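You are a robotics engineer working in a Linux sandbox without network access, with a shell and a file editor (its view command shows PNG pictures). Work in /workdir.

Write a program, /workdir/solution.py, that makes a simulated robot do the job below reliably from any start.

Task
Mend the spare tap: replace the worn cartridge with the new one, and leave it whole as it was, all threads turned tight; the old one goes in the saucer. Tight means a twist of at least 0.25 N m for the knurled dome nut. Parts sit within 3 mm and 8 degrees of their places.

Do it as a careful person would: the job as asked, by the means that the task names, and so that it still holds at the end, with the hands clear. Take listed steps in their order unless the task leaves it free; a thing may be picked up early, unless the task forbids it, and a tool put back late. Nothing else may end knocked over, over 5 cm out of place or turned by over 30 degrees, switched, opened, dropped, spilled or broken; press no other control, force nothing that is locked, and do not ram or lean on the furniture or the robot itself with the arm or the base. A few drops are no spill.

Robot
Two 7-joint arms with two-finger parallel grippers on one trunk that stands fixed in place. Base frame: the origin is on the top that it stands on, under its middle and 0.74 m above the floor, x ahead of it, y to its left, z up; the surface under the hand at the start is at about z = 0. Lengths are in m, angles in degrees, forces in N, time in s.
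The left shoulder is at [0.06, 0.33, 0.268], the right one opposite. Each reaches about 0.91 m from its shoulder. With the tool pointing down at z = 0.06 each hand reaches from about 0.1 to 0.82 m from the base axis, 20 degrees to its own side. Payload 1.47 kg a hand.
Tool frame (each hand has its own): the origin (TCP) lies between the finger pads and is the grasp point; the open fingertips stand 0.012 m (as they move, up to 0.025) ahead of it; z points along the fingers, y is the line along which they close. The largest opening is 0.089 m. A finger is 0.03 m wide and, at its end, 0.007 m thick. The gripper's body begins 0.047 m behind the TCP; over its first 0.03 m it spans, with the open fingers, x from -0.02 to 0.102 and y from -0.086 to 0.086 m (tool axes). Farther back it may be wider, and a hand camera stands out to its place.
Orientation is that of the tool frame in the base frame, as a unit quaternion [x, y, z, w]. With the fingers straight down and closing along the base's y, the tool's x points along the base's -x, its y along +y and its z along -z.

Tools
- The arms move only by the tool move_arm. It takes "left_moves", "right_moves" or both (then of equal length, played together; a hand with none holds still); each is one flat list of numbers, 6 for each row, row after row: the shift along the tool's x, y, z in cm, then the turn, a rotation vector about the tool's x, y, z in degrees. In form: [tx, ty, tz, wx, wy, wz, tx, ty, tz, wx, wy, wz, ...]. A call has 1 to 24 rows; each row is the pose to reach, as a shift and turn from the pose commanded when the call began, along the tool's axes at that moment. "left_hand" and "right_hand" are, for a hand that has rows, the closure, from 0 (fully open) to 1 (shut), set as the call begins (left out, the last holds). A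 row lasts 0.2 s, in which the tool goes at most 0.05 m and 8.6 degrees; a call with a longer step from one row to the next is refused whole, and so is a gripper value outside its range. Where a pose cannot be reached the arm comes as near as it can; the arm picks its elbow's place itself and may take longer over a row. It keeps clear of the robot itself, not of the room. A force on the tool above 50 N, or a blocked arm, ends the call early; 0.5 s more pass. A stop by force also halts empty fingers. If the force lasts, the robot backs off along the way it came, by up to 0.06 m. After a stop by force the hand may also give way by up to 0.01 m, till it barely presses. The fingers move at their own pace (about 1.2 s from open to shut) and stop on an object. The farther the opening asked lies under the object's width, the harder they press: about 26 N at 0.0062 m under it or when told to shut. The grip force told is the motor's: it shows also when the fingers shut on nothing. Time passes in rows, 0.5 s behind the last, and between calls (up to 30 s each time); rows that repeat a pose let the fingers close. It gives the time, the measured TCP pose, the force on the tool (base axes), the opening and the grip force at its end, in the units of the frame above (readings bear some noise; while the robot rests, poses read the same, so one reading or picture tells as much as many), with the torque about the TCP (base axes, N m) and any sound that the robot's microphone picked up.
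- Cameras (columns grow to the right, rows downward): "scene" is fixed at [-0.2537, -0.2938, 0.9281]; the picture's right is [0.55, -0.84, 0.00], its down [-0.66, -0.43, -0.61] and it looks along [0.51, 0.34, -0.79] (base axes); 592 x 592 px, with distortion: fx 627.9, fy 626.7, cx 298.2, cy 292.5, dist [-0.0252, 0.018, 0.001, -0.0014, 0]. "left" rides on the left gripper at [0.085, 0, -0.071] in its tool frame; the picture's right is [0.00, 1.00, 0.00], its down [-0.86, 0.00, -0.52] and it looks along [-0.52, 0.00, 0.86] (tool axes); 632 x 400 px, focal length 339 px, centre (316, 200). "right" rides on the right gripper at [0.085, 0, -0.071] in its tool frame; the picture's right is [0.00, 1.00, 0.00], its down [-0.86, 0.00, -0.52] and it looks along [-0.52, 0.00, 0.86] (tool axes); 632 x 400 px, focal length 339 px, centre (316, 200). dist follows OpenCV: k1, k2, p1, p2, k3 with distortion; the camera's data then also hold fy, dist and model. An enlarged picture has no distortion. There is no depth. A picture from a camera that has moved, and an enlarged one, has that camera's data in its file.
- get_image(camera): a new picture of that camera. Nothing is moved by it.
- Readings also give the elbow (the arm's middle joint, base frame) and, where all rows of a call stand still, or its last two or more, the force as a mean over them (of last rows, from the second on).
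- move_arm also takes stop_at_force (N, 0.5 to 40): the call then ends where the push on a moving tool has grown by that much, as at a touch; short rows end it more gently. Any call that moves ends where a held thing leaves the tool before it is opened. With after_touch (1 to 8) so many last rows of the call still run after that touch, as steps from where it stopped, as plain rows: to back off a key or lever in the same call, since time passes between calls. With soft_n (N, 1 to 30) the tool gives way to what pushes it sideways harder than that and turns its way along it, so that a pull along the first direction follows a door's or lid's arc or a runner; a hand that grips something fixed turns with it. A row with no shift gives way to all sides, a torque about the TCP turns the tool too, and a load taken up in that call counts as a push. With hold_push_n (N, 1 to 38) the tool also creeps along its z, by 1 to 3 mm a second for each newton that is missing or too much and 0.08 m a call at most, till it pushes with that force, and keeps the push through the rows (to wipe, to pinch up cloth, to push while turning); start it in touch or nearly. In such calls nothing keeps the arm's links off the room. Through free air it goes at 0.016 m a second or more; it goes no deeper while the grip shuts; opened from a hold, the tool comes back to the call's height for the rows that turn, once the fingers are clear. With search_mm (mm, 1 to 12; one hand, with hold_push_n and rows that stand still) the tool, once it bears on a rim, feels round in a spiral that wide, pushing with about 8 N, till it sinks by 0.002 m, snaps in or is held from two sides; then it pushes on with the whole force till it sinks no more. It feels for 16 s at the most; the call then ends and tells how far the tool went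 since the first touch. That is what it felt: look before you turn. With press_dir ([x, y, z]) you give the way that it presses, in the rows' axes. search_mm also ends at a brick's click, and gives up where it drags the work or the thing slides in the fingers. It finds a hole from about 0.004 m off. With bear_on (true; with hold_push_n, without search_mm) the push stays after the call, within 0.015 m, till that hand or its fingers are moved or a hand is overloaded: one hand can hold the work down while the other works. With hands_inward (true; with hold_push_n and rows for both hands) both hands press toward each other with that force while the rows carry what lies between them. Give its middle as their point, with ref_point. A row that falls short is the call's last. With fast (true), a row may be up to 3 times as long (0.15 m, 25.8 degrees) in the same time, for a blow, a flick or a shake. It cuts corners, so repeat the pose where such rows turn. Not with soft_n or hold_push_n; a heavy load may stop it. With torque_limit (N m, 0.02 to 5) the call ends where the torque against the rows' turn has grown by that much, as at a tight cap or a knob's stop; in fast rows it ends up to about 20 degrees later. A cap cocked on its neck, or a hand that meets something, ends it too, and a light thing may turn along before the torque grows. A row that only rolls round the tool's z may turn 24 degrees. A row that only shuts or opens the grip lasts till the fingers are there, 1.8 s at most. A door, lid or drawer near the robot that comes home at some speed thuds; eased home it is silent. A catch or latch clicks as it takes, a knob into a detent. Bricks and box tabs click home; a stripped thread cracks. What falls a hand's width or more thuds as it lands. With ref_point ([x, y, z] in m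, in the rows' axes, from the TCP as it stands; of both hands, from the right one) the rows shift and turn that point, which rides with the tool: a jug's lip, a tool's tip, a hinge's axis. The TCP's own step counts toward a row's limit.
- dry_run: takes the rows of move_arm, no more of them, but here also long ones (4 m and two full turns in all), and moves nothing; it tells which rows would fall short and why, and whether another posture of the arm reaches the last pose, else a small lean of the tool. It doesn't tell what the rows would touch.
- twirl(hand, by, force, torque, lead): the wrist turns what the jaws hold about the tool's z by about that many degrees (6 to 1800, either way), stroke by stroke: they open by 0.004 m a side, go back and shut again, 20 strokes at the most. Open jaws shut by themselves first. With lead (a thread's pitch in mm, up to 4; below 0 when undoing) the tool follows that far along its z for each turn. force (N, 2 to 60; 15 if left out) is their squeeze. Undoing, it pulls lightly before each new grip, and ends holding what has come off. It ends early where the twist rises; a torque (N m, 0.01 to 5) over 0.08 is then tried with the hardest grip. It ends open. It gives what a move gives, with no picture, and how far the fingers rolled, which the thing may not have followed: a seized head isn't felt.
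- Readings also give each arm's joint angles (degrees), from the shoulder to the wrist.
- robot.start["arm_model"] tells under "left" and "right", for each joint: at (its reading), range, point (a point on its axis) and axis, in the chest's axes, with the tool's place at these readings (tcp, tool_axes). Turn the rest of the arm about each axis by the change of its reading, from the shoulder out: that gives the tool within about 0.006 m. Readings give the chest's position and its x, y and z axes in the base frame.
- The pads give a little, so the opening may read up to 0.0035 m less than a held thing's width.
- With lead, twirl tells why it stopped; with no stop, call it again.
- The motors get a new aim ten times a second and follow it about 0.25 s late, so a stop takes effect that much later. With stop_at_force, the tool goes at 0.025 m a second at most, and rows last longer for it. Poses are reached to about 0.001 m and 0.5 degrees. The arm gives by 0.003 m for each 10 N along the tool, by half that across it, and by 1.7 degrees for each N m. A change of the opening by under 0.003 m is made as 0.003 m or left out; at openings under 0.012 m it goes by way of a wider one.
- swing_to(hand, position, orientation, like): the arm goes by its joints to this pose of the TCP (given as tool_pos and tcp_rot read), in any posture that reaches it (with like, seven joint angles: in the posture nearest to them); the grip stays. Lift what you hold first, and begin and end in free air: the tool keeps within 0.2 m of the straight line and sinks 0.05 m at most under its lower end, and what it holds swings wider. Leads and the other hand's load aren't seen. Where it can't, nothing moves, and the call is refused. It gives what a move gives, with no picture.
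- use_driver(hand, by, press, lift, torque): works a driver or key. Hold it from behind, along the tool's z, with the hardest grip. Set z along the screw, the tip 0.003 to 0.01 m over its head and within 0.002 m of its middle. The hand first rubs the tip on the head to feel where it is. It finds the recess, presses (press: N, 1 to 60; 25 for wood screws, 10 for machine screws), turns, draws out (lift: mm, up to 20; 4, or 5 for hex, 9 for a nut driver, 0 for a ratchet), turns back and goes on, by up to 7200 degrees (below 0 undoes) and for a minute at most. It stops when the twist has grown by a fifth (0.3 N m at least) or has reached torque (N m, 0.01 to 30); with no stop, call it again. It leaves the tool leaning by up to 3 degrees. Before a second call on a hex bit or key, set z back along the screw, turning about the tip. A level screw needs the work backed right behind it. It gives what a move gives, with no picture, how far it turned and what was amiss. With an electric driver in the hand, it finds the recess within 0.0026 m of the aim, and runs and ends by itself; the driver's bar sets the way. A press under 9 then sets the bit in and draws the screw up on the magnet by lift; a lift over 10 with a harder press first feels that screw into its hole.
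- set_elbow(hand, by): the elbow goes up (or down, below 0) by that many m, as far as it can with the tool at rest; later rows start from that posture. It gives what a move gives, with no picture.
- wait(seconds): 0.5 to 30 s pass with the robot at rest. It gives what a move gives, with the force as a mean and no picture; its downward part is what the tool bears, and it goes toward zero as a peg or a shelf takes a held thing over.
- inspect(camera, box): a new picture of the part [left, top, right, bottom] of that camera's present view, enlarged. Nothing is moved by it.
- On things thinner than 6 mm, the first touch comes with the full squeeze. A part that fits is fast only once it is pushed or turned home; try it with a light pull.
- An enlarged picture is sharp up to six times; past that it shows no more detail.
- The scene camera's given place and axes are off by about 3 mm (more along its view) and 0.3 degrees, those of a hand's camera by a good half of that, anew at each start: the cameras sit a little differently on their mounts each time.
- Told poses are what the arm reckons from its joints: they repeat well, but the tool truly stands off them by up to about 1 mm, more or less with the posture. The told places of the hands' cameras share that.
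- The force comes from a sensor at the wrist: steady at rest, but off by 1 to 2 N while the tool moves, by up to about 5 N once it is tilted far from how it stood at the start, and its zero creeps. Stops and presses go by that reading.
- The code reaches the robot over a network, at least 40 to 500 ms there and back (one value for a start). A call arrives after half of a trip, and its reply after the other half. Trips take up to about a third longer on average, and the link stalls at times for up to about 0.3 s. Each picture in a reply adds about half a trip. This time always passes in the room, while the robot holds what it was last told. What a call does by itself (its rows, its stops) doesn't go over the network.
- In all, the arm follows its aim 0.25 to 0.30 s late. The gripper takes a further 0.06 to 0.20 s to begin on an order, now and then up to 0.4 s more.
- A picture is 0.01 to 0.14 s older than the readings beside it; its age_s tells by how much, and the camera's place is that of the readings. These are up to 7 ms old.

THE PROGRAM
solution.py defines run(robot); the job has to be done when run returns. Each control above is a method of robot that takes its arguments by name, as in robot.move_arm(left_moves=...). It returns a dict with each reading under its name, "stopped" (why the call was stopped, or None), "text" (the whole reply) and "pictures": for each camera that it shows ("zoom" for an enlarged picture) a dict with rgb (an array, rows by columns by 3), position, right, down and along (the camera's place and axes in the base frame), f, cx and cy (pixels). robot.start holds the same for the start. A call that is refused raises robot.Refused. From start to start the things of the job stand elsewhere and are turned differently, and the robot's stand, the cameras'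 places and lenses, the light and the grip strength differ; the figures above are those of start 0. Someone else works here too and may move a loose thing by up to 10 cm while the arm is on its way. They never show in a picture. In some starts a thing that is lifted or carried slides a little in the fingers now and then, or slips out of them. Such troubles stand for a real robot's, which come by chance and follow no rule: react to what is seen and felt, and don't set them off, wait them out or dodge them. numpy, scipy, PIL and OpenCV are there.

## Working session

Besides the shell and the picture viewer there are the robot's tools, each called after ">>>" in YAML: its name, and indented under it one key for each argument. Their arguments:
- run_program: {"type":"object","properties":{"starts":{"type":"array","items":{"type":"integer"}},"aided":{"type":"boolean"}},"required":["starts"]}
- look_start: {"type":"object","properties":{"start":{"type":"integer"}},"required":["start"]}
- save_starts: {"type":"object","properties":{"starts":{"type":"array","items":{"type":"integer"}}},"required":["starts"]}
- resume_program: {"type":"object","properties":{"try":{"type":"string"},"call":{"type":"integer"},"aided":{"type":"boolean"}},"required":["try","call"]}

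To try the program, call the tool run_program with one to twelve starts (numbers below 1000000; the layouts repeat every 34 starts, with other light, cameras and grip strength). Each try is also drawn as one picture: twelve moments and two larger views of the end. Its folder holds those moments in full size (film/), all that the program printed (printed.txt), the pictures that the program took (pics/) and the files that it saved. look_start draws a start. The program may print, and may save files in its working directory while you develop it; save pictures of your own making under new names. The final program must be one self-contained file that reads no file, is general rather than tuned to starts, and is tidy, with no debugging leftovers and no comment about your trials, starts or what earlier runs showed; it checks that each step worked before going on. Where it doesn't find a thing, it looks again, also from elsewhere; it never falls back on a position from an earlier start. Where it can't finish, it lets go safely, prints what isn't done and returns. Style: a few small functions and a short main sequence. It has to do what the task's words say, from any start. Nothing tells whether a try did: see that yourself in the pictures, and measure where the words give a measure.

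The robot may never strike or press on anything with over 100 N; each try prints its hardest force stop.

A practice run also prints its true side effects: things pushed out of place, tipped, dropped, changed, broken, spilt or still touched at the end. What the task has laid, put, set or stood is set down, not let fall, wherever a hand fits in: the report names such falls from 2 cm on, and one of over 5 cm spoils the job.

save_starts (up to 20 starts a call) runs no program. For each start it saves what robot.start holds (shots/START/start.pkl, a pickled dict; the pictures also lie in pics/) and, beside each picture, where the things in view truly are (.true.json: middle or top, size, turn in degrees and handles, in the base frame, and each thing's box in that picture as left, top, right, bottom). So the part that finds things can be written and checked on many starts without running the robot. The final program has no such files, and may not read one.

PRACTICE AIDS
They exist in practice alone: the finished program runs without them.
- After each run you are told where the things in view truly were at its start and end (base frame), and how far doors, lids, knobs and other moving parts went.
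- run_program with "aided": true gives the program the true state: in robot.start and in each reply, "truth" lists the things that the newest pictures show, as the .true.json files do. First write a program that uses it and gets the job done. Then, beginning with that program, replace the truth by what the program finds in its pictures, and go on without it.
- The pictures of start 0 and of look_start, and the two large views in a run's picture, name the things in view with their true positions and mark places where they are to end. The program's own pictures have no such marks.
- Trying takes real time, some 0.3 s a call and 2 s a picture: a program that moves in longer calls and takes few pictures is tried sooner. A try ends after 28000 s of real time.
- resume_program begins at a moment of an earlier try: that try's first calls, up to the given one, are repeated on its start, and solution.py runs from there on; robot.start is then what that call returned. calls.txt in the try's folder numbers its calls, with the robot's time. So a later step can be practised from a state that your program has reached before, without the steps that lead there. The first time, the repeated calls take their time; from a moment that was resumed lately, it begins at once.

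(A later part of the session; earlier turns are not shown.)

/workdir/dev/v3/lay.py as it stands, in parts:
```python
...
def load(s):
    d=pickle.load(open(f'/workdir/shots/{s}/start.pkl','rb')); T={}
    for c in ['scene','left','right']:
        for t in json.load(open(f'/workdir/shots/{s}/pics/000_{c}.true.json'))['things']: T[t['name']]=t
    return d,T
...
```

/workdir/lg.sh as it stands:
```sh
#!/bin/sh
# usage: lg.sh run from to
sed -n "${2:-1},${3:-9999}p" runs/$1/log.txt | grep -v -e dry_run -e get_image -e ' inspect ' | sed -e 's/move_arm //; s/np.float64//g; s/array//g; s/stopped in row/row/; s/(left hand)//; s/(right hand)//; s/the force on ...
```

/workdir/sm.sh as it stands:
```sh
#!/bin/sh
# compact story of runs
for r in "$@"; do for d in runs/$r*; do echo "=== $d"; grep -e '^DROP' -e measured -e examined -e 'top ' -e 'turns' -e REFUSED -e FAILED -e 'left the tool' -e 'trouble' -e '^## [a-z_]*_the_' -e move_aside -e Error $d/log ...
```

```bash
cd /workdir; for d in runs/02[34]*; do echo $d $(stat -c '%y' $d/calls.txt 2>/dev/null | cut -c1-19) first-pic $(ls -tr $d/pics/*.png 2>/dev/null| head -1 | xargs stat -c '%y' 2>/dev/null | cut -c12-19) npics $(ls $d/pics/*.png 2>/dev/null| wc -l) calls $(wc -l < $d/calls.txt 2>/dev/null); done; ls -la runs/024_start282 2>/dev/null; uptime; df -h /workdir | tail -1
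```

```text
runs/023_start273 1970-01-01 00:00:00 first-pic 00:00:00 npics 29 calls 230
runs/023_start275 1970-01-01 00:00:00 first-pic 00:00:00 npics 31 calls 268
runs/024_start274 1970-01-01 00:00:00 first-pic 00:00:00 npics 439 calls 1989
runs/024_start276 1970-01-01 00:00:00 first-pic 00:00:00 npics 63 calls 402
runs/024_start277 1970-01-01 00:00:00 first-pic 00:00:00 npics 29 calls 226
runs/024_start278 1970-01-01 00:00:00 first-pic 00:00:00 npics 69 calls 410
runs/024_start279 1970-01-01 00:00:00 first-pic 00:00:00 npics 61 calls 362
runs/024_start280 1970-01-01 00:00:00 first-pic 00:00:00 npics 29 calls 230
runs/024_start281 1970-01-01 00:00:00 first-pic 00:00:00 npics 51 calls 295
runs/024_start282 first-pic 00:00:00 npics 51 calls
runs/024_start283 1970-01-01 00:00:00 first-pic 00:00:00 npics 29 calls 231
runs/024_start287 1970-01-01 00:00:00 first-pic 00:00:00 npics 29 calls 227
runs/024_start290 1970-01-01 00:00:00 first-pic 00:00:00 npics 91 calls 660
runs/024_start303 1970-01-01 00:00:00 first-pic 00:00:00 npics 389 calls 1315
total 1632
drwxr-xr-x  4 agent agent    4096 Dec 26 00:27 .
drwxr-xr-x 81 agent agent    4096 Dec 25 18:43 ..
drwxr-xr-x  2 agent agent   20480 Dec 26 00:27 .link
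-rw-r--r--  1 agent agent 1000526 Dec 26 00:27 log.pkl
-rw-r--r--  1 agent agent  457322 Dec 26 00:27 log.txt
-rw-r--r--  1 agent agent   14313 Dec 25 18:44 map_036.png
-rw-r--r--  1 agent agent   14638 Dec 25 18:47 map_089.png
-rw-r--r--  1 agent agent   14729 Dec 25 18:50 map_178.png
-rw-r--r--  1 agent agent   14729 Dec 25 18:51 map_211.png
-rw-r--r--  1 agent agent   14732 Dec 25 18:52 map_271.png
-rw-r--r--  1 agent agent   14732 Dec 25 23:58 map_272.png
drwxr-xr-x  2 agent agent    4096 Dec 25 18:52 pics
-rw-r--r--  1 agent agent     961 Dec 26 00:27 printed.txt
-rw-r--r--  1 agent agent   70431 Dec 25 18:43 solution.py
 00:32:06 up 10:20,  0 users,  load average: 0.07, 0.43, 0.75
/dev/vda        252G  3.9G   78G   5% /bash: runs/024_start282/calls.txt: No such file or directory
```

```bash
cd /workdir; cat runs/024_start282/printed.txt; W=200 ./sm.sh 024_start282 | head -40; grep -n "^2[5-9][0-9] " runs/024_start282/log.txt | cut -c1-230 | head -40; for d in runs/024*; do echo $d $(ls -l --time-style=+%H:%M $d/log.txt | awk '{print $6}'); done
```

```text
solution.py:1106: RuntimeWarning: invalid value encountered in scalar multiply
  arm = best_arm(bench, lambda arm: grip_costs(arm, name, False, targets)[2].min() * (name != "nut"))
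screw_the_nut_on_tight: the nut is not where it should be
screw_the_nut_on_tight: there is no free spot for the nut
screw_the_nut_on_tight: there is no free spot for the nut
screw_the_nut_on_tight: there is no free spot for the nut
screw_the_nut_on_tight: there is no free spot for the nut
screw_the_nut_on_tight: there is no free spot for the nut
screw_the_nut_on_tight: there is no free spot for the nut
screw_the_nut_on_tight: there is no free spot for the nut
screw_the_nut_on_tight: there is no free spot for the nut
screw_the_nut_on_tight: there is no free spot for the nut
screw_the_nut_on_tight: there is no free spot for the nut
screw_the_nut_on_tight: there is no free spot for the nut
Not done: screw the nut on tight, press the handle on
calls 272 sim 602.7 cpu 20060
=== runs/024_start282
## find_the_things:
## take_off_the_handle:
 route FAILED left [ 59. -40. 6. 154. 4. 65. -27.] [-39. -17. 1. 158. 1. 39. -38.] [[0.054, 0.06], [0.01, 0.065]] 6.5 s
 route FAILED left [ 59. -40. 6. 154. 4. 65. -27.] [-38. -17. 1. 158. 1. 39. -68.] [[0.054, 0.06], [0.01, 0.065]] 6.2 s
 route FAILED left [ 59. -40. 6. 154. 4. 65. -27.] [-36. -18. -1. 159. -1. 39. 23.] [[0.054, 0.06], [0.01, 0.065]] 6.2 s
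 route FAILED left [ 59. -40. 6. 154. 4. 65. -27.] [-37. -18. -0. 158. -0. 39. -7.] [[0.054, 0.06], [0.01, 0.065]] 5.5 s
 route FAILED left [ 59. -40. 6. 154. 4. 65. -27.] [-38. -17. 1. 158. 0. 39. -38.] [[0.054, 0.06], [0.01, 0.065]] 5.0 s
 route FAILED left [ 59. -40. 6. 154. 4. 65. -27.] [-38. -17. 1. 158. 0. 39. -68.] [[0.054, 0.06], [0.01, 0.065]] 5.6 s
## trouble the left arm cannot get there
 route FAILED left [ 59. -40. 6. 154. 4. 65. -27.] [-35. -10. 0. 151. 0. 39. -35.] [[0.054, 0.062], [0.01, 0.065]] 5.8 s
 route FAILED left [ 59. -40. 6. 154. 4. 65. -27.] [-33. -10. -2. 151. -0. 39. -64.] [[0.054, 0.062], [0.01, 0.063]] 5.7 s
 route FAILED left [ 59. -40. 6. 154. 4. 65. -27.] [-36. -10. 1. 151. 0. 39. 85.] [[0.054, 0.061], [0.01, 0.047]] 6.6 s
 route FAILED left [ 59. -40. 6. 154. 4. 65. -27.] [-35. -10. 0. 151. 0. 39. -35.] [[0.054, 0.062], [0.01, 0.065]] 6.2 s
 route FAILED left [ 59. -40. 6. 154. 4. 65. -27.] [-36. -10. 1. 151. 0. 39. -5.] [[0.054, 0.061], [0.01, 0.065]] 6.5 s
 route FAILED left [ 59. -40. 6. 154. 4. 65. -27.] [-37. -10. 2. 151. 1. 39. -65.] [[0.054, 0.062], [0.01, 0.063]] 6.2 s
## trouble the left arm cannot get there
 route FAILED left [ 59. -40. 6. 154. 4. 65. -27.] [-43. -18. -2. 159. -1. 39. -14.] [[0.054, 0.06], [0.01, 0.062]] 6.3 s
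## take_off_the_nut:
## put_the_worn_c._in_the_saucer:
 measured saucer [ 0.171 -0.105 0. ] tilt 0 yaw -5 err [-0.8 -1.4 8. ] true tilt None yaw 0
## fit_the_new_c.:
 examined new c. [ 0.04 -0.12 0. ] 0.98 [ 0.044 -0.113 0. ] tilt 0 yaw 129 err [-0.4 -1.2 -0.5] true tilt 0 yaw 131 1 s
 measured new c. [ 0.043 -0.113 0. ] tilt 0 yaw 129 err [-0.9 -0.8 -0.5] true tilt 0 yaw 131
 top ((-0.0005999999999999894), False)
## screw_the_nut_on_tight:
## trouble the right arm cannot get there
## move_aside:nut
 measured nut [0.41 0.569 0. ] tilt 0 yaw -30 err [ 0.2 -1.1 -0.5] true tilt 0 yaw 104
 examined nut [0.41 0.57 0. ] 1.07 [0.409 0.57 0. ] tilt 0 yaw -1 err [-0.9 -1. -0.5] true tilt 0 yaw 120 1 s
## trouble the right arm cannot get there
## move_aside:nut
 measured nut [0.41 0.57 0. ] tilt 0 yaw -1 err [-0.5 -0.5 -0.5] true tilt 0 yaw 120
 examined nut [0.41 0.57 0. ] 1.05 [0.409 0.569 0. ] tilt 0 yaw -1 err [-1.5 -1.6 -0.5] true tilt 0 yaw 105 1 s
## trouble the right arm cannot get there
## move_aside:nut
 measured nut [0.41 0.57 0. ] tilt 0 yaw -1 err [-0.5 -1. -0.5] true tilt 0 yaw 105
## trouble the nut lost
 examined nut [0.41 0.57 0. ] 1.06 [0.369 0.619 0. ] tilt 0 yaw 6 err [-0.6 -0.3 -0.5] true tilt 0 yaw 104 1 s
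## screw_the_nut_on_tight:
396:250 get_image left examine:nut 
397:251 inspect left examine:nut 
399:252 528.1 swing_to l  p [0.2842 0.5702 0.3004] yaw 180.0 F [-0.4  0.9  0.4] Tz -0.01 o 0.0888 g 0.1 q [-47 -30   0 133   0  77 133]  
400:253 dry_run  examine:nut every row is in reach
401:254 get_image left examine:nut 
402:255 inspect left examine:nut 
404:256 535.9 swing_to l  p [0.3996 0.444  0.3002] yaw -95.1 F [-0.4  0.5  0. ] Tz -0.01 o 0.0888 g 0.0 q [ -14  -24   -3  128   -2   76 -112]  
405:257 dry_run  examine:nut every row is in reach
406:258 get_image left examine:nut 
407:259 inspect left examine:nut 
414:260 542.2 swing_to l  p [0.28   0.7104 0.4785] yaw 60.1 F [0.  0.7 0.8] Tz -0.01 o 0.0888 g 0.0 q [-137    2   79   74   -2  106    1]  
416:261 543.5 move_arm r {'right_hand': 0.2247191011235956} p [ 0.2795 -0.7104  0.4781] yaw -59.7 F [0.5 0.2 0.1] Tz 0.02 o 0.0688 g 0.0 q [-136    1   76   75   -1  105    0]  
420:262 548.5 move_arm l {'left_hand': 0.2247191011235956} p [0.2798 0.7104 0.4777] yaw 60.0 F [-0.1  0.4  0.8] Tz -0.01 o 0.0688 g 0.0 q [-137    1   79   75   -1  105    1]  
422:263 552.4 swing_to l  p [0.3719 0.5973 0.3464] yaw -84.4 F [-0.7  0.9 -0.1] Tz -0.02 o 0.0688 g 0.1 q [ -25  -20   -7  120  -17   74 -112]  
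423:264 554.4 swing_to l  p [0.3716 0.5979 0.1065] yaw -84.0 F [-0.4  0.9 -0.1] Tz -0.02 o 0.0688 g 0.1 q [ -27   -4  -10  146  -26   33 -100]  
424:265 dry_run  take_hold:nut every row is in reach
425:266 get_image left take_hold:nut 
427:267 inspect left take_hold:nut 
430:268 559.0 move_arm l {'stop_at_force': 12} p [0.3706 0.6065 0.073 ] yaw -84.0 F [-0.4  0.9  0.1] Tz -0.02 o 0.0688 g 0.1 q [-28   2 -11 146 -28  26 -98]  
431:269 562.0 move_arm l {'stop_at_force': 8} p [0.3695 0.6198 0.0252] yaw -84.0 F [-0.4  1.   0.1] Tz -0.02 o 0.0688 g 0.0 q [-28  12 -13 144 -33  17 -94]  
432:270 564.4 move_arm l {'left_hand': 1.0} p [0.37   0.6198 0.0259] yaw -84.0 F [-1.6  0.5  2.8] Tz -0.01 o 0.052 g 27.0 q [-28  12 -13 144 -32  18 -95]  
434:271 568.6 move_arm l {'stop_at_force': 20} p [0.3698 0.6192 0.1008] yaw -84.1 F [-0.3  1.  -1.2] Tz -0.02 o 0.052 g 28.0 q [ -28   -1  -11  144  -25   31 -103]  
755:272 602.7 move_arm l {'stop_at_force': 20} p [0.3697 0.6189 0.1759] yaw -84.0 F [-0.5  1.3 -0.7] Tz -0.02 o 0.052 g 27.1 q [ -27  -10  -11  140  -21   44 -108]  
runs/024_start274 19:33
runs/024_start276 18:54
runs/024_start277 18:49
runs/024_start278 18:55
runs/024_start279 18:52
runs/024_start280 18:49
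runs/024_start281 18:50
runs/024_start282 00:27
runs/024_start283 18:49
runs/024_start287 18:50
runs/024_start290 19:00
runs/024_start303 19:11
```

```bash
cd /workdir; n=$(grep -n "## insert" runs/024_start276/log.txt | head -1 | cut -d: -f1); ./lg.sh 024_start276 $((n-14)) $((n+24)) 230; grep -n "  tap " runs/024_start276/log.txt | cut -c1-220
```

```text
129 207.2 l {'h 0.68} p [ 0.0851 -0.1097 0.2148] yaw -95.1 F [-0.6 0. 0. ] Tz 0.0 o 0.0284 g 0.0 q [ 82 -5 5 124 0 60 -8] 
 route left 1 legs; room [[0.062, 0.028], [0.067, 0.054]] 0.1 s
130 208.6 swing_to l p [ 0.0892 -0.0405 0.1577] yaw -77.7 F [-0.6 0.2 -0.1] Tz -0.01 o 0.0284 g 0.1 q [ 82 -13 3 143 1 50 7] 
 locate new cartridge 1 1.00@0.09,-0.04/0
 locate new cartridge 1 0.97@0.09,-0.04/0
 measured new cartridge [ 0.09 -0.041 0. ] tilt 0 yaw 16 err [ 0. -0.1 -0.5] true tilt 0 yaw 13
134 210.8 l {'saf': None} p [ 0.0891 -0.0406 0.1228] yaw -73.7 F [-0.4 -0.1 0. ] Tz 0.0 o 0.0284 g 0.0 q [ 82 -9 4 146 1 43 11] 
135 213.5 l {'saf': 8} p [ 0.0896 -0.0403 0.0727] yaw -73.7 F [-0.3 0.1 0. ] Tz 0.0 o 0.0284 g 0.0 q [ 81 -2 5 149 0 33 12] 
136 215.1 l {'h 1.0} p [ 0.0896 -0.0403 0.0728] yaw -73.7 F [-0.3 0.3 0.2] Tz 0.0 o 0.0101 g 27.7 q [ 81 -2 5 149 0 33 12] 
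## lift:
137 218.8 l {'saf': 20} p [ 0.0893 -0.0402 0.1477] yaw -73.7 F [-0.4 0.2 -0.8] Tz -0.01 o 0.0101 g 28.1 q [ 80 -12 5 144 1 48 11] 
## insert:
## carry_over:
 route left 2 legs; room [[0.004, 0.054], [0.06, 0.011]] 0.2 s
138 221.1 swing_to l p [0.1376 0.0014 0.1943] yaw -13.3 F [-0.5 0. -0.9] Tz -0.01 o 0.0101 g 28.5 q [ 74 -24 4 146 0 58 63] 
139 223.1 swing_to l p [0.1706 0.0538 0.2339] yaw 46.8 F [-0.3 0.2 -0.7] Tz 0.0 o 0.0101 g 27.7 q [ 73 -35 -4 147 -3 68 118] 
140 224.8 swing_to l p [0.1693 0.0796 0.2187] yaw 89.8 F [-0.3 -0.1 -0.6] Tz 0.0 o 0.0101 g 28.4 q [ 62 -40 4 153 3 67 154] 
142 225.9 l p [0.1694 0.0795 0.2187] yaw 89.7 F [-0.5 -0.1 -0.6] Tz 0.0 o 0.0101 g 27.8 q [ 62 -40 3 153 3 67 154] 
143 227.0 l {'saf': 6} p [0.1698 0.0795 0.2112] yaw 89.7 F [-0.5 0.1 -0.4] Tz 0.0 o 0.0101 g 27.5 q [ 62 -40 4 154 3 66 154] 
144 228.9 l {'saf': 3} p [0.1696 0.0795 0.2053] yaw 89.7 F [ 0. 0.3 -0.5] Tz 0.01 o 0.0101 g 28.1 q [ 62 -40 4 155 3 65 153] STOP row 6 : 
145 237.0 l {'hold_push_n': 10, 'search_mm': 4, 'press_dir': [8.00233668231138e-06, 0.002828826017197022, 0.9999959988316591]} p [0.1697 0.0824 0.1808] yaw 91.0 F [-0.5 -1.6 0.1] Tz 0.01 o 0.0101 g 28.1 q [ 60 -40 5 159 4 60 153] 
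## lift:
146 239.8 l {'saf': 20} p [0.1692 0.0831 0.2293] yaw 91.0 F [-0.2 0.1 -0.6] Tz 0.0 o 0.0101 g 27.5 q [ 60 -43 5 152 4 69 153] 
## trouble the new cartridge does not go in
## trouble the new cartridge does not go in
## clear_hands:
## put_aside:
 spots [([0.17, -0.08], 0.155), ([0.39, -0.12], 0.139), ([0.36, -0.08], 0.135), ([0.37, -0.16], 0.127), ([0.43, -0.12], 0.123), ([0.13, -0.08], 0.121), ([0.35, -0.12], 0.119), ([0.4, -0.08], 0.118), ([0.05, 0.11], 0.114), ([0.41, 
## carry_over:
 route left 2 legs; room [[0.053, 0.062], [0.021, 0.071]] 0.2 s
147 242.6 swing_to l p [0.1574 0.0402 0.2227] yaw 73.9 F [-0.4 -0.1 -0.7] Tz 0.0 o 0.0101 g 28.0 q [ 64 -33 6 148 4 65 142] 
148 243.8 swing_to l p [ 0.1365 -0.003 0.2095] yaw 57.1 F [ 0. 0.1 -0.9] Tz 0.0 o 0.0101 g 27.8 q [ 68 -25 8 144 4 60 131] 
149 245.0 swing_to l p [ 0.1531 -0.0428 0.1837] yaw 43.6 F [-0.4 0.1 -0.5] Tz 0.0 o 0.0101 g 28.3 q [ 69 -14 7 139 2 54 118] 
150 246.2 swing_to l p [ 0.1703 -0.0798 0.1475] yaw 30.1 F [-0.4 0.2 -0.3] Tz 0.0 o 0.0101 g 28.3 q [ 69 -2 6 134 0 49 105] 
18:   tap [ 0.1703  0.0774 -0.    ] 89.93 {'scene': array([0., 0., 0.]), 'left': array([0., 0., 0.]), 'right': array([0., 0., 0.])}
41:   tap [0.1699 0.0789 0.0004] 90.04 {'scene': array([0., 0., 0.]), 'left': array([ 0.4871, -1.0301,  2.6225]), 'right': array([0., 0., 0.])}
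```

```bash
cd /workdir; grep -n -e STOP -e trouble -e "  tap " -e spots -e REFUSED runs/024_start290/log.txt | grep -v "force on the tool changed" | sed 's/np.float64//g; s/  */ /g' | cut -c1-330 | head -30
```

```text
30: tap [ 0.0763 0.1688 -0. ] -89.91 {'scene': array([0., 0., 0.]), 'left': array([0., 0., 0.]), 'right': array([0., 0., 0.])}
53: tap [ 0.0758 0.1707 -0.0002] -90.06 {'scene': array([0., 0., 0.]), 'left': array([0., 0., 0.]), 'right': array([-0.0043, 0.6479, -1.278 ])}
69: spots [([0.24, 0.1], 0.209), ([0.23, 0.06], 0.207), ([0.21, 0.02], 0.205), ([0.25, 0.02], 0.199), ([0.21, -0.02], 0.198), ([0.25, -0.02], 0.193), ([0.24, 0.14], 0.193), ([0.2, -0.06], 0.193), ([0.27, 0.07], 0.191), ([0.24, -0.06], 0.188), ([0.2, -0.1], 0.185), ([0.24, -0.1], 0.182)]
142: spots [([0.18, -0.1], 0.181), ([0.23, -0.12], 0.18), ([0.17, -0.06], 0.167), ([0.25, -0.16], 0.163), ([0.19, -0.14], 0.159), ([0.15, -0.13], 0.158), ([0.27, -0.12], 0.156), ([0.16, 0.01], 0.155), ([0.22, -0.08], 0.154), ([0.14, -0.09], 0.15), ([0.19, 0.17], 0.144), ([0.25, -0.2], 0.144)]
145:109 166.8 swing_to r p [0.083 0.1578 0.1592] yaw 68.4 F [-1.9 1.1 -0.4] Tz 0.01 o 0.0529 g 25.9 q [ 88 6 -1 122 2 50 17] STOP stopped (right hand): the force on the tool passed its limit at 56 N (the readings are fro stops so far: 1, the hardest at 56 N | stopped (right hand): the force on the tool passed its limit at 56 N (
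146:## trouble the right arm was stopped on its way
147:## trouble the right arm was stopped on its way
148:## trouble the right arm was stopped on its way
153: spots [([0.18, -0.1], 0.181), ([0.22, -0.11], 0.178), ([0.17, -0.06], 0.167), ([0.15, -0.13], 0.158), ([0.26, -0.11], 0.157), ([0.16, 0.01], 0.155), ([0.14, -0.09], 0.15), ([0.19, -0.14], 0.15), ([0.21, -0.07], 0.15), ([0.25, -0.15], 0.145), ([0.25, -0.07], 0.141), ([0.11, -0.13], 0.133)]
205:## trouble the saucer is not where it should be
210: spots [([0.16, 0.03], 0.141), ([0.25, -0.1], 0.124), ([0.26, -0.06], 0.123), ([0.25, -0.14], 0.122), ([0.25, -0.18], 0.114), ([0.19, 0.17], 0.112), ([0.29, -0.09], 0.111), ([0.26, 0.2], 0.105), ([0.07, -0.12], 0.104), ([0.22, 0.2], 0.103), ([0.29, -0.13], 0.102), ([0.3, -0.05], 0.1)]
246:173 swing_to REFUSED swing_to was refused: it found no way there; nothing moved
556:399 657.0 move_arm r {'hold_push_n': 4, 'torque_limit': 0.2} p [0.0802 0.1701 0.1375] yaw 59.3 F [-0.7 -2.5 1.6] Tz -0.4 o 0.0512 g 26.4 q [ 64 13 25 118 -7 51 34] STOP stopped in row 2 (right hand): the torque grew by the amount asked; the commanded pose is stops so far: 1, the hardest at 56 N
586:416 swing_to REFUSED swing_to was refused: it found no way there; nothing moved
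589:418 swing_to REFUSED swing_to was refused: it found no way there; nothing moved
590:## trouble the right arm cannot get there
591:## trouble the right arm cannot get there
592:## trouble the right arm cannot get there
595: spots [([0.25, 0.1], 0.208), ([0.23, 0.05], 0.207), ([0.22, 0.01], 0.202), ([0.26, 0.02], 0.198), ([0.22, -0.03], 0.196), ([0.26, -0.02], 0.193), ([0.25, 0.14], 0.191), ([0.2, -0.07], 0.191), ([0.27, 0.06], 0.191), ([0.25, -0.06], 0.188), ([0.19, 0.04], 0.185), ([0.23, -0.1], 0.183)]
631:440 swing_to REFUSED swing_to was refused: it found no way there; nothing moved
633:441 swing_to REFUSED swing_to was refused: it found no way there; nothing moved
634:## trouble the right arm cannot get there
635:## trouble the right arm cannot get there
636:## trouble the right arm cannot get there
639: spots [([0.25, 0.1], 0.208), ([0.23, 0.05], 0.207), ([0.22, 0.01], 0.202), ([0.26, 0.02], 0.198), ([0.22, -0.03], 0.196), ([0.26, -0.02], 0.193), ([0.25, 0.14], 0.191), ([0.2, -0.07], 0.191), ([0.27, 0.06], 0.191), ([0.25, -0.06], 0.188), ([0.19, 0.04], 0.185), ([0.23, -0.1], 0.183)]
675:463 swing_to REFUSED swing_to was refused: it found no way there; nothing moved
678:465 swing_to REFUSED swing_to was refused: it found no way there; nothing moved
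679:## trouble the right arm cannot get there
680:## trouble the right arm cannot get there
681:## trouble the right arm cannot get there
```

View /workdir/runs/024_start290/film.png

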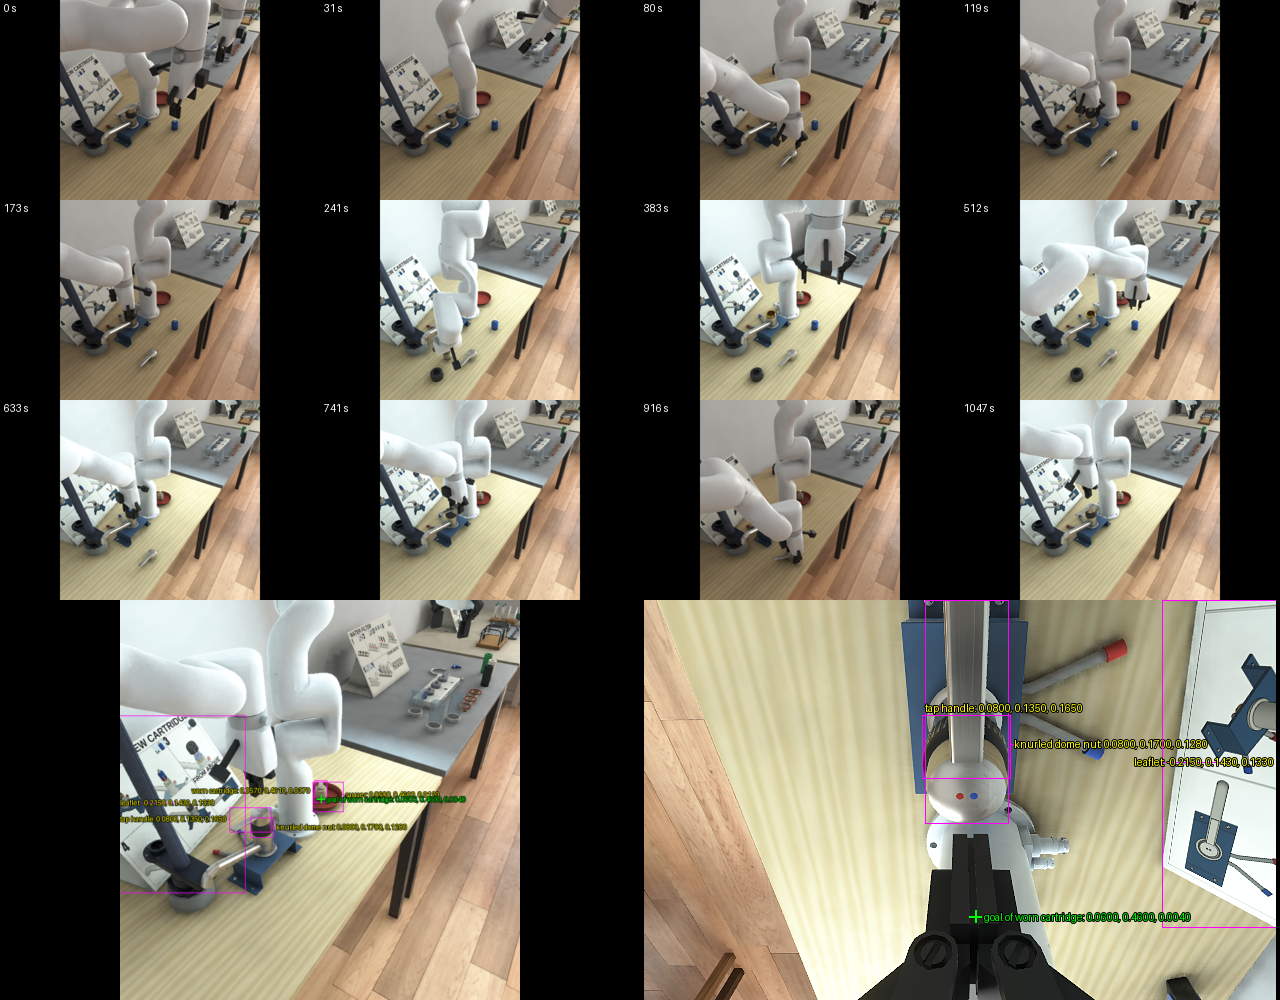

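```bash
cd /workdir; grep -n "^145 " runs/024_start276/log.txt | cut -c250-700; python3 - <<'E'
import pickle
L=pickle.load(open('/workdir/runs/024_start276/log.pkl','rb'))['log']
print(L[144]['text'][-500:]); print(L[143]['text'][:200])
E
./lg.sh 024_start290 136 165 200; ./lg.sh 024_start290 575 592 200
```

```text
STOP stopped in row 3 (left hand): it sank and bears again, or is held from two sides; the comm the left tool went since the first touch: [-0.0003, 0.0034, 0.0005]
opening: 0.0148
right_grip_force: 0.3
right_joint angles: [-134.7, -0.4, 74.3, 75.1, 0.3, 104.9, -0.3]
right_elbow: [0.0879, -0.3739, 0.561]
left joints allow a turn about the tool's z of: [360.0, -80.0]
the left tool went since the first touch: [-0.0003, 0.0034, 0.0005]
chest position: [0.0001, 0.0001, 0.268]
chest axes: [[1.0, 0.0, 0.0], [0.0, 1.0, 0.0], [0.0, 0.0, 1.0]]
stopped in row 3 (left hand): it sank and bears again, or is held from two sides; the commanded pose is now the measured one
time_s: 228.9
left_tool_pos: [0.1696, 0.0795, 0.2053]
left_tcp_rot: [0.709, 0.705, -0.001, -0.001]
left_wrist_force: [0.0, 0.3, -0.5]
left_torque: [0.02, -0.04, 0.01]
left_opening: 0.0101
left_grip_fo
105 159.9 r {'h 1.0} p [0.08 0.1704 0.1417] yaw -75.0 F [-0.3 -1.4 2.6] Tz 0.01 o 0.0512 g 27.0 q [103 12 -16 118 4 51 159] 
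106 162.0 r p [0.0802 0.1703 0.1419] yaw 75.0 F [-0.1 -0.5 0.1] Tz 0.0 o 0.0512 g 27.5 q [ 89 12 -1 118 0 51 12] 
107 163.2 r p [0.0804 0.1702 0.1456] yaw 74.8 F [ 0.1 0. -1.1] Tz 0.0 o 0.0512 g 26.8 q [ 89 11 -1 117 0 52 13] 
## lift:
108 164.2 r {'saf': 20} p [0.0802 0.1702 0.1518] yaw 74.8 F [ 0. 0.1 -0.7] Tz -0.01 o 0.0512 g 27.8 q [ 89 11 -1 117 0 53 13] right hand out of reach, approached as far as the arm can: row 2 (row 2: t
## put_aside:
 spots [([0.18, -0.1], 0.181), ([0.23, -0.12], 0.18), ([0.17, -0.06], 0.167), ([0.25, -0.16], 0.163), ([0.19, -0.14], 0.159), ([0.15, -0.13], 0.158), ([0.27, -0.12], 0.156), ([0.16, 0.01], 0.155), ([0
## carry_over:
 route right 1 legs; room [[0.016, 0.058], [-0.029, 0.04]] 0.1 s
109 166.8 swing_to r p [0.083 0.1578 0.1592] yaw 68.4 F [-1.9 1.1 -0.4] Tz 0.01 o 0.0529 g 25.9 q [ 88 6 -1 122 2 50 17] STOP stopped : the force on the tool passed its limit at 56 N (the readings are
## trouble the right arm was stopped on its way
## trouble the right arm was stopped on its way
## trouble the right arm was stopped on its way
## clear_hands:
## lift:
110 170.2 r {'saf': 20} p [0.084 0.1574 0.2267] yaw 68.4 F [-0.1 0. -1. ] Tz 0.0 o 0.0529 g 26.4 q [ 87 2 0 115 2 60 17] stops so far: 1, the hardest at 56 N
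## put_aside:
 spots [([0.18, -0.1], 0.181), ([0.22, -0.11], 0.178), ([0.17, -0.06], 0.167), ([0.15, -0.13], 0.158), ([0.26, -0.11], 0.157), ([0.16, 0.01], 0.155), ([0.14, -0.09], 0.15), ([0.19, -0.14], 0.15), ([0.
## carry_over:
 route right 1 legs; room [[0.048, 0.06], [0.03, 0.044]] 0.1 s
111 172.7 swing_to r p [0.1198 0.1098 0.1972] yaw 51.1 F [ 0.3 -0.3 -0.5] Tz 0.01 o 0.0529 g 25.7 q [ 84 -4 -2 127 1 55 30] stops so far: 1, the hardest at 56 N
112 173.7 swing_to r p [0.1464 0.0581 0.1654] yaw 34.0 F [ 0. -0.1 -0.6] Tz 0.0 o 0.0529 g 26.0 q [ 80 -10 -3 139 0 50 43] stops so far: 1, the hardest at 56 N
113 174.8 swing_to r p [0.1633 0.0011 0.1319] yaw 17.1 F [ 0. 0.1 -1.1] Tz 0.0 o 0.0529 g 26.0 q [ 75 -16 -3 150 0 45 56] stops so far: 1, the hardest at 56 N
114 175.9 swing_to r p [ 0.1706 -0.0576 0.0991] yaw -0.2 F [-0.4 -0.3 -0.7] Tz 0.0 o 0.0529 g 26.3 q [ 69 -22 -2 162 -1 40 69] stops so far: 1, the hardest at 56 N
116 176.9 r p [ 0.1705 -0.0575 0.099 ] yaw -0.1 F [-0.2 0. -0.5] Tz 0.01 o 0.0529 g 26.4 q [ 69 -22 -2 162 -1 40 69] stops so far: 1, the hardest at 56 N
117 180.2 r {'saf': 6} p [ 0.1699 -0.0579 0.0318] yaw -0.1 F [ 0. -0.3 -0.6] Tz 0.01 o 0.0529 g 26.0 q [ 69 -7 -1 165 0 22 68] stops so far: 1, the hardest at 56 N
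118 181.8 r {'saf': 3} p [ 0.1705 -0.057 0.028 ] yaw -0.1 F [ 0. 0.1 -0.5] Tz 0.01 o 0.052 g 25.3 q [ 69 -6 -1 165 0 21 68] STOP row 5 : 
119 183.2 r {'h 0.22} p [ 0.1705 -0.057 0.0279] yaw -0.1 F [ 0.1 -0.1 -0.1] Tz 0.0 o 0.0692 g 0.1 q [ 69 -6 -1 165 0 21 68] stops so far: 1, the hardest at 56 N
120 184.8 r p [ 0.1705 -0.0578 0.1131] yaw -0.2 F [-0.1 -0.5 -0.3] Tz 0.0 o 0.0692 g 0.0 q [ 68 -25 0 161 0 43 68] stops so far: 1, the hardest at 56 N
 measured handle [0.247 0.101 0. ] tilt 0 yaw -90 err [ 1.6 1.4 -0. ] true tilt 0 yaw -89
410 668.5 r {'saf': None} p [0.2469 0.1017 0.0739] yaw 90.4 F [ 0.4 -0.6 0.9] Tz 0.0 o 0.0597 g 0.0 q [ 64 14 2 128 -1 39 -23] stops so far: 1, the hardest at 56 N
411 671.1 r {'saf': 8} p [0.2464 0.1015 0.0236] yaw 89.8 F [ 0.8 -0.7 0.6] Tz 0.0 o 0.0597 g 0.0 q [ 64 20 2 128 -2 31 -22] stops so far: 1, the hardest at 56 N
412 673.1 r {'h 1.0} p [0.2464 0.1015 0.024 ] yaw 89.8 F [ 0.7 -0.6 0.8] Tz -0.01 o 0.0428 g 27.2 q [ 64 20 2 128 -2 31 -22] stops so far: 1, the hardest at 56 N
## lift:
413 676.9 r {'saf': 20} p [0.2462 0.1015 0.0986] yaw 89.8 F [ 0.5 -0.7 -0.6] Tz -0.01 o 0.0428 g 27.2 q [ 63 11 4 127 -1 42 -23] stops so far: 1, the hardest at 56 N
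## insert:
## carry_over:
 route right 2 legs; room [[0.061, 0.01], [0.065, 0.01]] 0.4 s
414 678.3 swing_to r p [0.2048 0.1269 0.1401] yaw 92.4 F [ 0.9 -0.7 -0.5] Tz -0.01 o 0.0428 g 27.3 q [ 66 8 6 122 -2 50 -19] stops so far: 1, the hardest at 56 N
415 679.3 swing_to r p [0.1573 0.1433 0.1841] yaw 95.1 F [ 0.6 -0.8 -0.3] Tz -0.01 o 0.0428 g 26.9 q [ 82 5 -4 118 0 56 -17] stops so far: 1, the hardest at 56 N
416 swing_to REFUSED swing_to was refused: it found no way there; nothing moved
 route right 2 legs; room [[0.062, 0.01], [0.038, 0.01]] 0.2 s
417 680.8 swing_to r p [0.1349 0.1573 0.2111] yaw 95.1 F [ 0.4 -1. -0.3] Tz -0.02 o 0.0428 g 27.2 q [ 97 6 -17 113 2 62 -15] stops so far: 1, the hardest at 56 N
418 swing_to REFUSED swing_to was refused: it found no way there; nothing moved
## trouble the right arm cannot get there
## trouble the right arm cannot get there
## trouble the right arm cannot get there
```

```bash
cd /workdir; ./lg.sh 024_start276 $(grep -n "^150 " runs/024_start276/log.txt | cut -d: -f1) | head -6; W=175 ./sm.sh 024_start274 | grep -v "route FAILED" | sed -n '1,200p' | awk '/press_the_handle_on/{f=1} f' | head -60; grep -n "left the tool" runs/024_start274/log.txt | cut -c1-140
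```

```text
150 246.2 swing_to l p [ 0.1703 -0.0798 0.1475] yaw 30.1 F [-0.4 0.2 -0.3] Tz 0.0 o 0.0101 g 28.3 q [ 69 -2 6 134 0 49 105] 
152 247.3 l p [ 0.17 -0.0795 0.1477] yaw 30.1 F [-0.4 0. -0.5] Tz 0.0 o 0.0101 g 27.3 q [ 69 -2 6 134 0 49 105] 
153 251.0 l {'saf': 6} p [ 0.1693 -0.08 0.0836] yaw 30.1 F [-0.2 -0.1 0.5] Tz 0.0 o 0.0101 g 27.8 q [ 68 5 7 137 -1 38 106] STOP row 4 : 
154 252.4 l {'h 0.68} p [ 0.1693 -0.08 0.0835] yaw 30.1 F [-0.3 0. 0.1] Tz 0.01 o 0.0281 g 0.1 q [ 68 5 7 137 -1 38 106] 
155 254.2 l p [ 0.1697 -0.0791 0.168 ] yaw 30.1 F [-0.1 0.3 0.2] Tz 0.0 o 0.0281 g 0.0 q [ 67 -4 8 132 1 52 104] 
## fit_the_new_cartridge:
## press_the_handle_on:
 measured handle [0.26 0.028 0. ] tilt 0 yaw 90 err [-0.5 -0.8 -0. ] true tilt 0 yaw 91
359 634.5 move_arm l {'stop_at_force': 20} p [0.2597 0.0281 0.0665] yaw -90.2 SLIP stopped in row 9 (left hand): the held thing left the tool; the commanded pose is now the 
## trouble the handle lost
 examined handle [0.26 0.03 0.04] 0.93 [0.258 0.026 0. ] tilt 0 yaw 106 err [-1.5 0.7 -0. ] true tilt 0 yaw 106 2 s
## press_the_handle_on:
 measured handle [0.259 0.024 0. ] tilt 0 yaw 106 err [-0.3 -1.4 -0. ] true tilt 0 yaw 106
386 672.4 swing_to l p [0.221 0.1 0.1797] yaw -81.6 SLIP 
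## trouble the handle lost
 examined handle [0.22 0.1 0.16] 0.00 None true ([0.323, 0.013, 0.012], 171) 2 s
 examined handle [0.31 0.05 0. ] 0.97 [0.31 0.047 0.026] tilt 174 yaw -71 err [-0.5 -0.3 -3.2] true tilt 171 yaw -71 2 s
## press_the_handle_on:
## move_aside:handle
 measured handle [0.311 0.048 0.026] tilt 174 yaw -72 err [-0.2 -0.4 -3.2] true tilt 171 yaw -71
 examined handle [ 0.28 -0.01 0. ] 0.93 [ 0.279 -0.011 0.028] tilt 159 yaw -151 err [-1.8 0.1 -2.9] true tilt 156 yaw -151 2 s
## move_aside:handle
 measured handle [ 0.28 -0.01 0.028] tilt 159 yaw -150 err [-1.3 0.5 -2.9] true tilt 156 yaw -151
 examined handle [0.26 0.03 0. ] 0.91 [0.258 0.031 0.026] tilt 173 yaw -69 err [-0.9 0.1 -3.1] true tilt 171 yaw -68 3 s
## move_aside:handle
 measured handle [0.259 0.032 0.026] tilt 173 yaw -70 err [-1.3 0.6 -3.1] true tilt 171 yaw -68
 examined handle [0.15 0.02 0. ] 0.90 [0.149 0.022 0.028] tilt 157 yaw -61 err [ 0.1 -1.1 -2. ] true tilt 156 yaw -61 3 s
## move_aside:handle
 measured handle [0.148 0.024 0.028] tilt 157 yaw -61 err [-1.1 0.4 -2. ] true tilt 156 yaw -61
 examined handle [0.26 0.03 0. ] 0.92 [0.258 0.029 0.026] tilt 171 yaw 14 err [-1. 0.5 -2.2] true tilt 171 yaw 16 2 s
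## move_aside:handle
 measured handle [0.259 0.031 0.026] tilt 171 yaw 14 err [-0.8 1.7 -2.2] true tilt 171 yaw 16
 examined handle [0.26 0.03 0. ] 0.93 [0.26 0.029 0.026] tilt 172 yaw 22 err [-0.7 0.1 -2.6] true tilt 171 yaw 23 2 s
## trouble the handle cannot be stood up
## press_the_handle_on:
## move_aside:handle
 measured handle [0.26 0.029 0.026] tilt 172 yaw 21 err [-1. 0.3 -2.6] true tilt 171 yaw 23
 examined handle [ 0.28 -0.01 0. ] 0.96 [ 0.278 -0.01 0.026] tilt 171 yaw 28 err [-1.2 0.7 -2.5] true tilt 171 yaw 29 3 s
## move_aside:handle
 measured handle [ 0.277 -0.01 0.026] tilt 171 yaw 27 err [-1.8 0.6 -2.5] true tilt 171 yaw 29
 examined handle [0.26 0.03 0. ] 0.93 [0.26 0.031 0.026] tilt 171 yaw -5 err [-0.7 0.8 -2.4] true tilt 171 yaw -3 3 s
## move_aside:handle
 measured handle [0.26 0.032 0.026] tilt 171 yaw -6 err [-1.1 1. -2.4] true tilt 171 yaw -3
 examined handle [0.26 0.03 0. ] 0.96 [0.259 0.031 0.027] tilt 174 yaw -67 err [-0.6 0.1 -2.6] true tilt 171 yaw -67 2 s
## move_aside:handle
 measured handle [0.26 0.032 0.027] tilt 174 yaw -69 err [-1. 0.8 -2.6] true tilt 171 yaw -67
 examined handle [0.15 0.02 0. ] 0.90 [0.148 0.022 0.029] tilt 158 yaw -60 err [ 0. -0.6 -2.3] true tilt 156 yaw -61 3 s
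## move_aside:handle
 measured handle [0.148 0.023 0.029] tilt 158 yaw -62 err [-1. 0.1 -2.3] true tilt 156 yaw -61
 examined handle [0.15 0.02 0. ] 0.93 [0.149 0.02 0.026] tilt 171 yaw -18 err [-0.2 -0.3 -2.3] true tilt 171 yaw -16 2 s
## trouble the handle cannot be stood up
## press_the_handle_on:
## move_aside:handle
 measured handle [0.148 0.02 0.026] tilt 171 yaw -17 err [-1.2 -0. -2.3] true tilt 171 yaw -16
 examined handle [0.15 0.02 0. ] 0.85 [0.155 0.022 0.029] tilt 157 yaw -66 err [ 0. -0.3 -1.5] true tilt 156 yaw -65 2 s
## move_aside:handle
 measured handle [0.155 0.023 0.029] tilt 157 yaw -67 err [-0.5 0.2 -1.5] true tilt 156 yaw -65
 examined handle [0.15 0.02 0. ] 0.98 [0.148 0.019 0.028] tilt 173 yaw -26 err [-1. 0.2 -1.9] true tilt 171 yaw -25 2 s
## move_aside:handle
 measured handle [0.148 0.02 0.028] tilt 173 yaw -28 err [-1.9 0.3 -1.9] true tilt 171 yaw -25
 examined handle [0.22 0.03 0. ] 0.93 [0.228 0.028 0.029] tilt 160 yaw -107 err [-1.5 -0.2 -1.8] true tilt 157 yaw -107 2 s
## move_aside:handle
 measured handle [0.229 0.029 0.029] tilt 160 yaw -108 err [-1.2 0.4 -1.8] true tilt 157 yaw -107
 examined handle [0.26 0.03 0. ] 0.90 [0.257 0.03 0.027] tilt 173 yaw -61 err [-0.8 -0.2 -2.8] true tilt 171 yaw -61 2 s
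## move_aside:handle
 measured handle [0.258 0.032 0.027] tilt 173 yaw -64 err [-1.2 0.5 -2.8] true tilt 171 yaw -61
573:359 634.5 move_arm l {'stop_at_force': 20} p [0.2597 0.0281 0.0665] yaw -90.2 F [-1.  -0.3  0.4] Tz -0.03 o 0.032 g 0.3 q [ 51  -3   5 1
623:386 672.4 swing_to l  p [0.221  0.1    0.1797] yaw -81.6 F [-0.6 -0.3  0.7] Tz -0.01 o 0.0161 g 1.3 q [ 55 -36   1 157   0  59 -26] STOP
1788:1158 1955.3 move_arm l  p [0.2199 0.0292 0.1133] yaw -60.1 F [-0.3 -2.   0.4] Tz -0.08 o 0.0 g 8.2 q [ 60 -11   1 148   1  48   1] STOP
1871:1208 2033.0 move_arm l {'stop_at_force': 20} p [0.1796 0.0121 0.0633] yaw -53.7 F [-0.5 -2.4  0.2] Tz -0.15 o 0.0164 g 1.2 q [ 64   2  
```

```bash
cd /workdir; W=175 ./sm.sh 024_start303 | head -60; grep -n -e "  tap " runs/024_start303/log.txt | cut -c1-60
```

```text
=== runs/024_start303
## find_the_things:
## trouble the handle's dots were not seen
## find_the_things:
## trouble the handle's dots were not seen
## find_the_things:
## trouble the handle's dots were not seen
## find_the_things:
## trouble the handle's dots were not seen
## find_the_things:
## trouble the handle's dots were not seen
## find_the_things:
## trouble the handle's dots were not seen
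## find_the_things:
## trouble the handle's dots were not seen
## find_the_things:
## take_off_the_handle:
## take_off_the_nut:
387 658.4 swing_to r p [0.0878 0.178 0.1469] yaw 73.9 SLIP 
## trouble the right arm was stopped on its way
390 663.8 swing_to r p [0.131 0.186 0.1621] yaw 70.0 SLIP 
## trouble the nut lost
 examined nut [0.13 0.18 0.14] 0.82 [0.077 0.17 0.13 ] tilt 32 yaw -11 err [-0.8 0.9 -2.4] true tilt 33 yaw 44 2 s
 examined nut [-0.1 -0.01 0. ] 0.00 None true ([0.07, 0.171, 0.145], 33) 2 s
 examined nut [0.1 0.49 0. ] 0.00 None true ([0.07, 0.171, 0.145], 33) 2 s
 examined nut [0.08 0.17 0.2 ] 0.80 [0.077 0.17 0.13 ] tilt 32 yaw -12 err [-0.4 0.9 -2.4] true tilt 33 yaw 44 3 s
## take_off_the_nut:
## move_aside:nut
 examined nut [ 0.16 -0.1 0. ] 0.95 [ 0.149 -0.102 0. ] tilt 0 yaw 3 err [-0.9 0.3 -0.5] true tilt 0 yaw 47 1 s
## put_the_worn_c._in_the_saucer:
 measured saucer None true ([0.06, 0.46, 0.004], None)
## trouble the saucer lost
 examined saucer [0.07 0.46 0. ] 1.15 [0.06 0.46 0. ] tilt 0 yaw -0 err [-0.5 -0.1 8. ] true tilt None yaw 0 1 s
## put_the_worn_c._in_the_saucer:
 measured worn c. [0.266 0.173 0. ] tilt 0 yaw 60 err [-4.5 0.4 -0.5] true tilt 0 yaw 60
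## trouble the worn c. lost
 examined worn c. [0.27 0.17 0. ] 0.00 None true ([0.286, 0.271, 0.033], 0) 10 s
 examined worn c. [0.28 0.27 0. ] 0.89 [0.284 0.27 0. ] tilt 0 yaw -26 err [-2.5 -0.6 -0.5] true tilt 0 yaw 59 2 s
## put_the_worn_c._in_the_saucer:
 measured worn c. [0.281 0.272 0. ] tilt 0 yaw -26 err [-4.8 0.6 -0.5] true tilt 0 yaw 59
 measured saucer None true ([0.06, 0.46, 0.004], None)
## trouble the saucer lost
 examined saucer [0.06 0.46 0. ] 1.15 [0.059 0.46 0. ] tilt 0 yaw 1 err [-1.2 0.5 8. ] true tilt None yaw 0 1 s
## put_the_worn_c._in_the_saucer:
 measured worn c. [0.269 0.171 0. ] tilt 0 yaw -30 err [-4.2 0.8 -0.5] true tilt 0 yaw 60
667 1094.2 move_arm l {'stop_at_force': 20} p [0.2764 0.1661 0.1311] yaw -30.2 SLIP stopped in row 12 (left hand): the held thing left the tool; the commanded pose is now the 
## trouble the worn c. lost
 examined worn c. [0.27 0.17 0.05] 0.74 [0.29 0.155 0.014] tilt 90 yaw -41 err [-1.6 -0.7 -4.2] true tilt 90 yaw 139 6 s
 examined worn c. [0.31 0.14 0. ] 0.84 [0.291 0.156 0.019] tilt 96 yaw -43 err [-1. -1.3 -2.7] true tilt 90 yaw 139 1 s
## put_the_worn_c._in_the_saucer:
## move_aside:worn c.
 measured worn c. [0.29 0.154 0.019] tilt 96 yaw -40 err [-1.3 -1.3 -2.7] true tilt 90 yaw 139
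720 1181.7 move_arm r {'stop_at_force': 20} p [0.3153 0.1336 0.1044] yaw -42.8 SLIP stopped in row 16 (right hand): the held thing left the tool; the commanded pose is now th 
## trouble the worn c. lost
 examined worn c. [0.31 0.14 0.07] 0.81 [0.256 0.172 0.017] tilt 94 yaw -39 err [-1.4 -1.6 -4.3] true tilt 90 yaw 142 1 s
 examined worn c. [0.28 0.16 0. ] 0.86 [0.258 0.173 0.019] tilt 97 yaw -41 err [-1.1 -0.7 -3.7] true tilt 90 yaw 142 2 s
## put_the_worn_c._in_the_saucer:
## move_aside:worn c.
 measured worn c. [0.255 0.173 0.019] tilt 97 yaw -36 err [-2.2 0.8 -3.7] true tilt 90 yaw 142
 examined worn c. [0.27 0.17 0. ] 0.85 [0.269 0.165 0. ] tilt 0 yaw -16 err [-1. -1.6 -0.5] true tilt 0 yaw -94 2 s
31:   tap [0.1161 0.1361 0.    ] 27.31 {'scene': array([0., 
87:   tap [ 0.1464  0.1274 -0.    ] 22.15 {'scene': array([0
143:   tap [ 0.1465  0.1275 -0.    ] 22.11 {'scene': array([
200:   tap [0.1162 0.1357 0.    ] 27.25 {'scene': array([0.,
257:   tap [ 0.1158  0.1357 -0.    ] 27.94 {'scene': array([
313:   tap [0.1464 0.1278 0.    ] 22.38 {'scene': array([0.,
369:   tap [0.1462 0.1278 0.    ] 21.7 {'scene': array([0., 
427:   tap [0.0885 0.1684 0.    ] -89.72 {'scene': array([0.
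450:   tap [0.0779 0.1706 0.0004] -89.95 {'scene': array([0.
```

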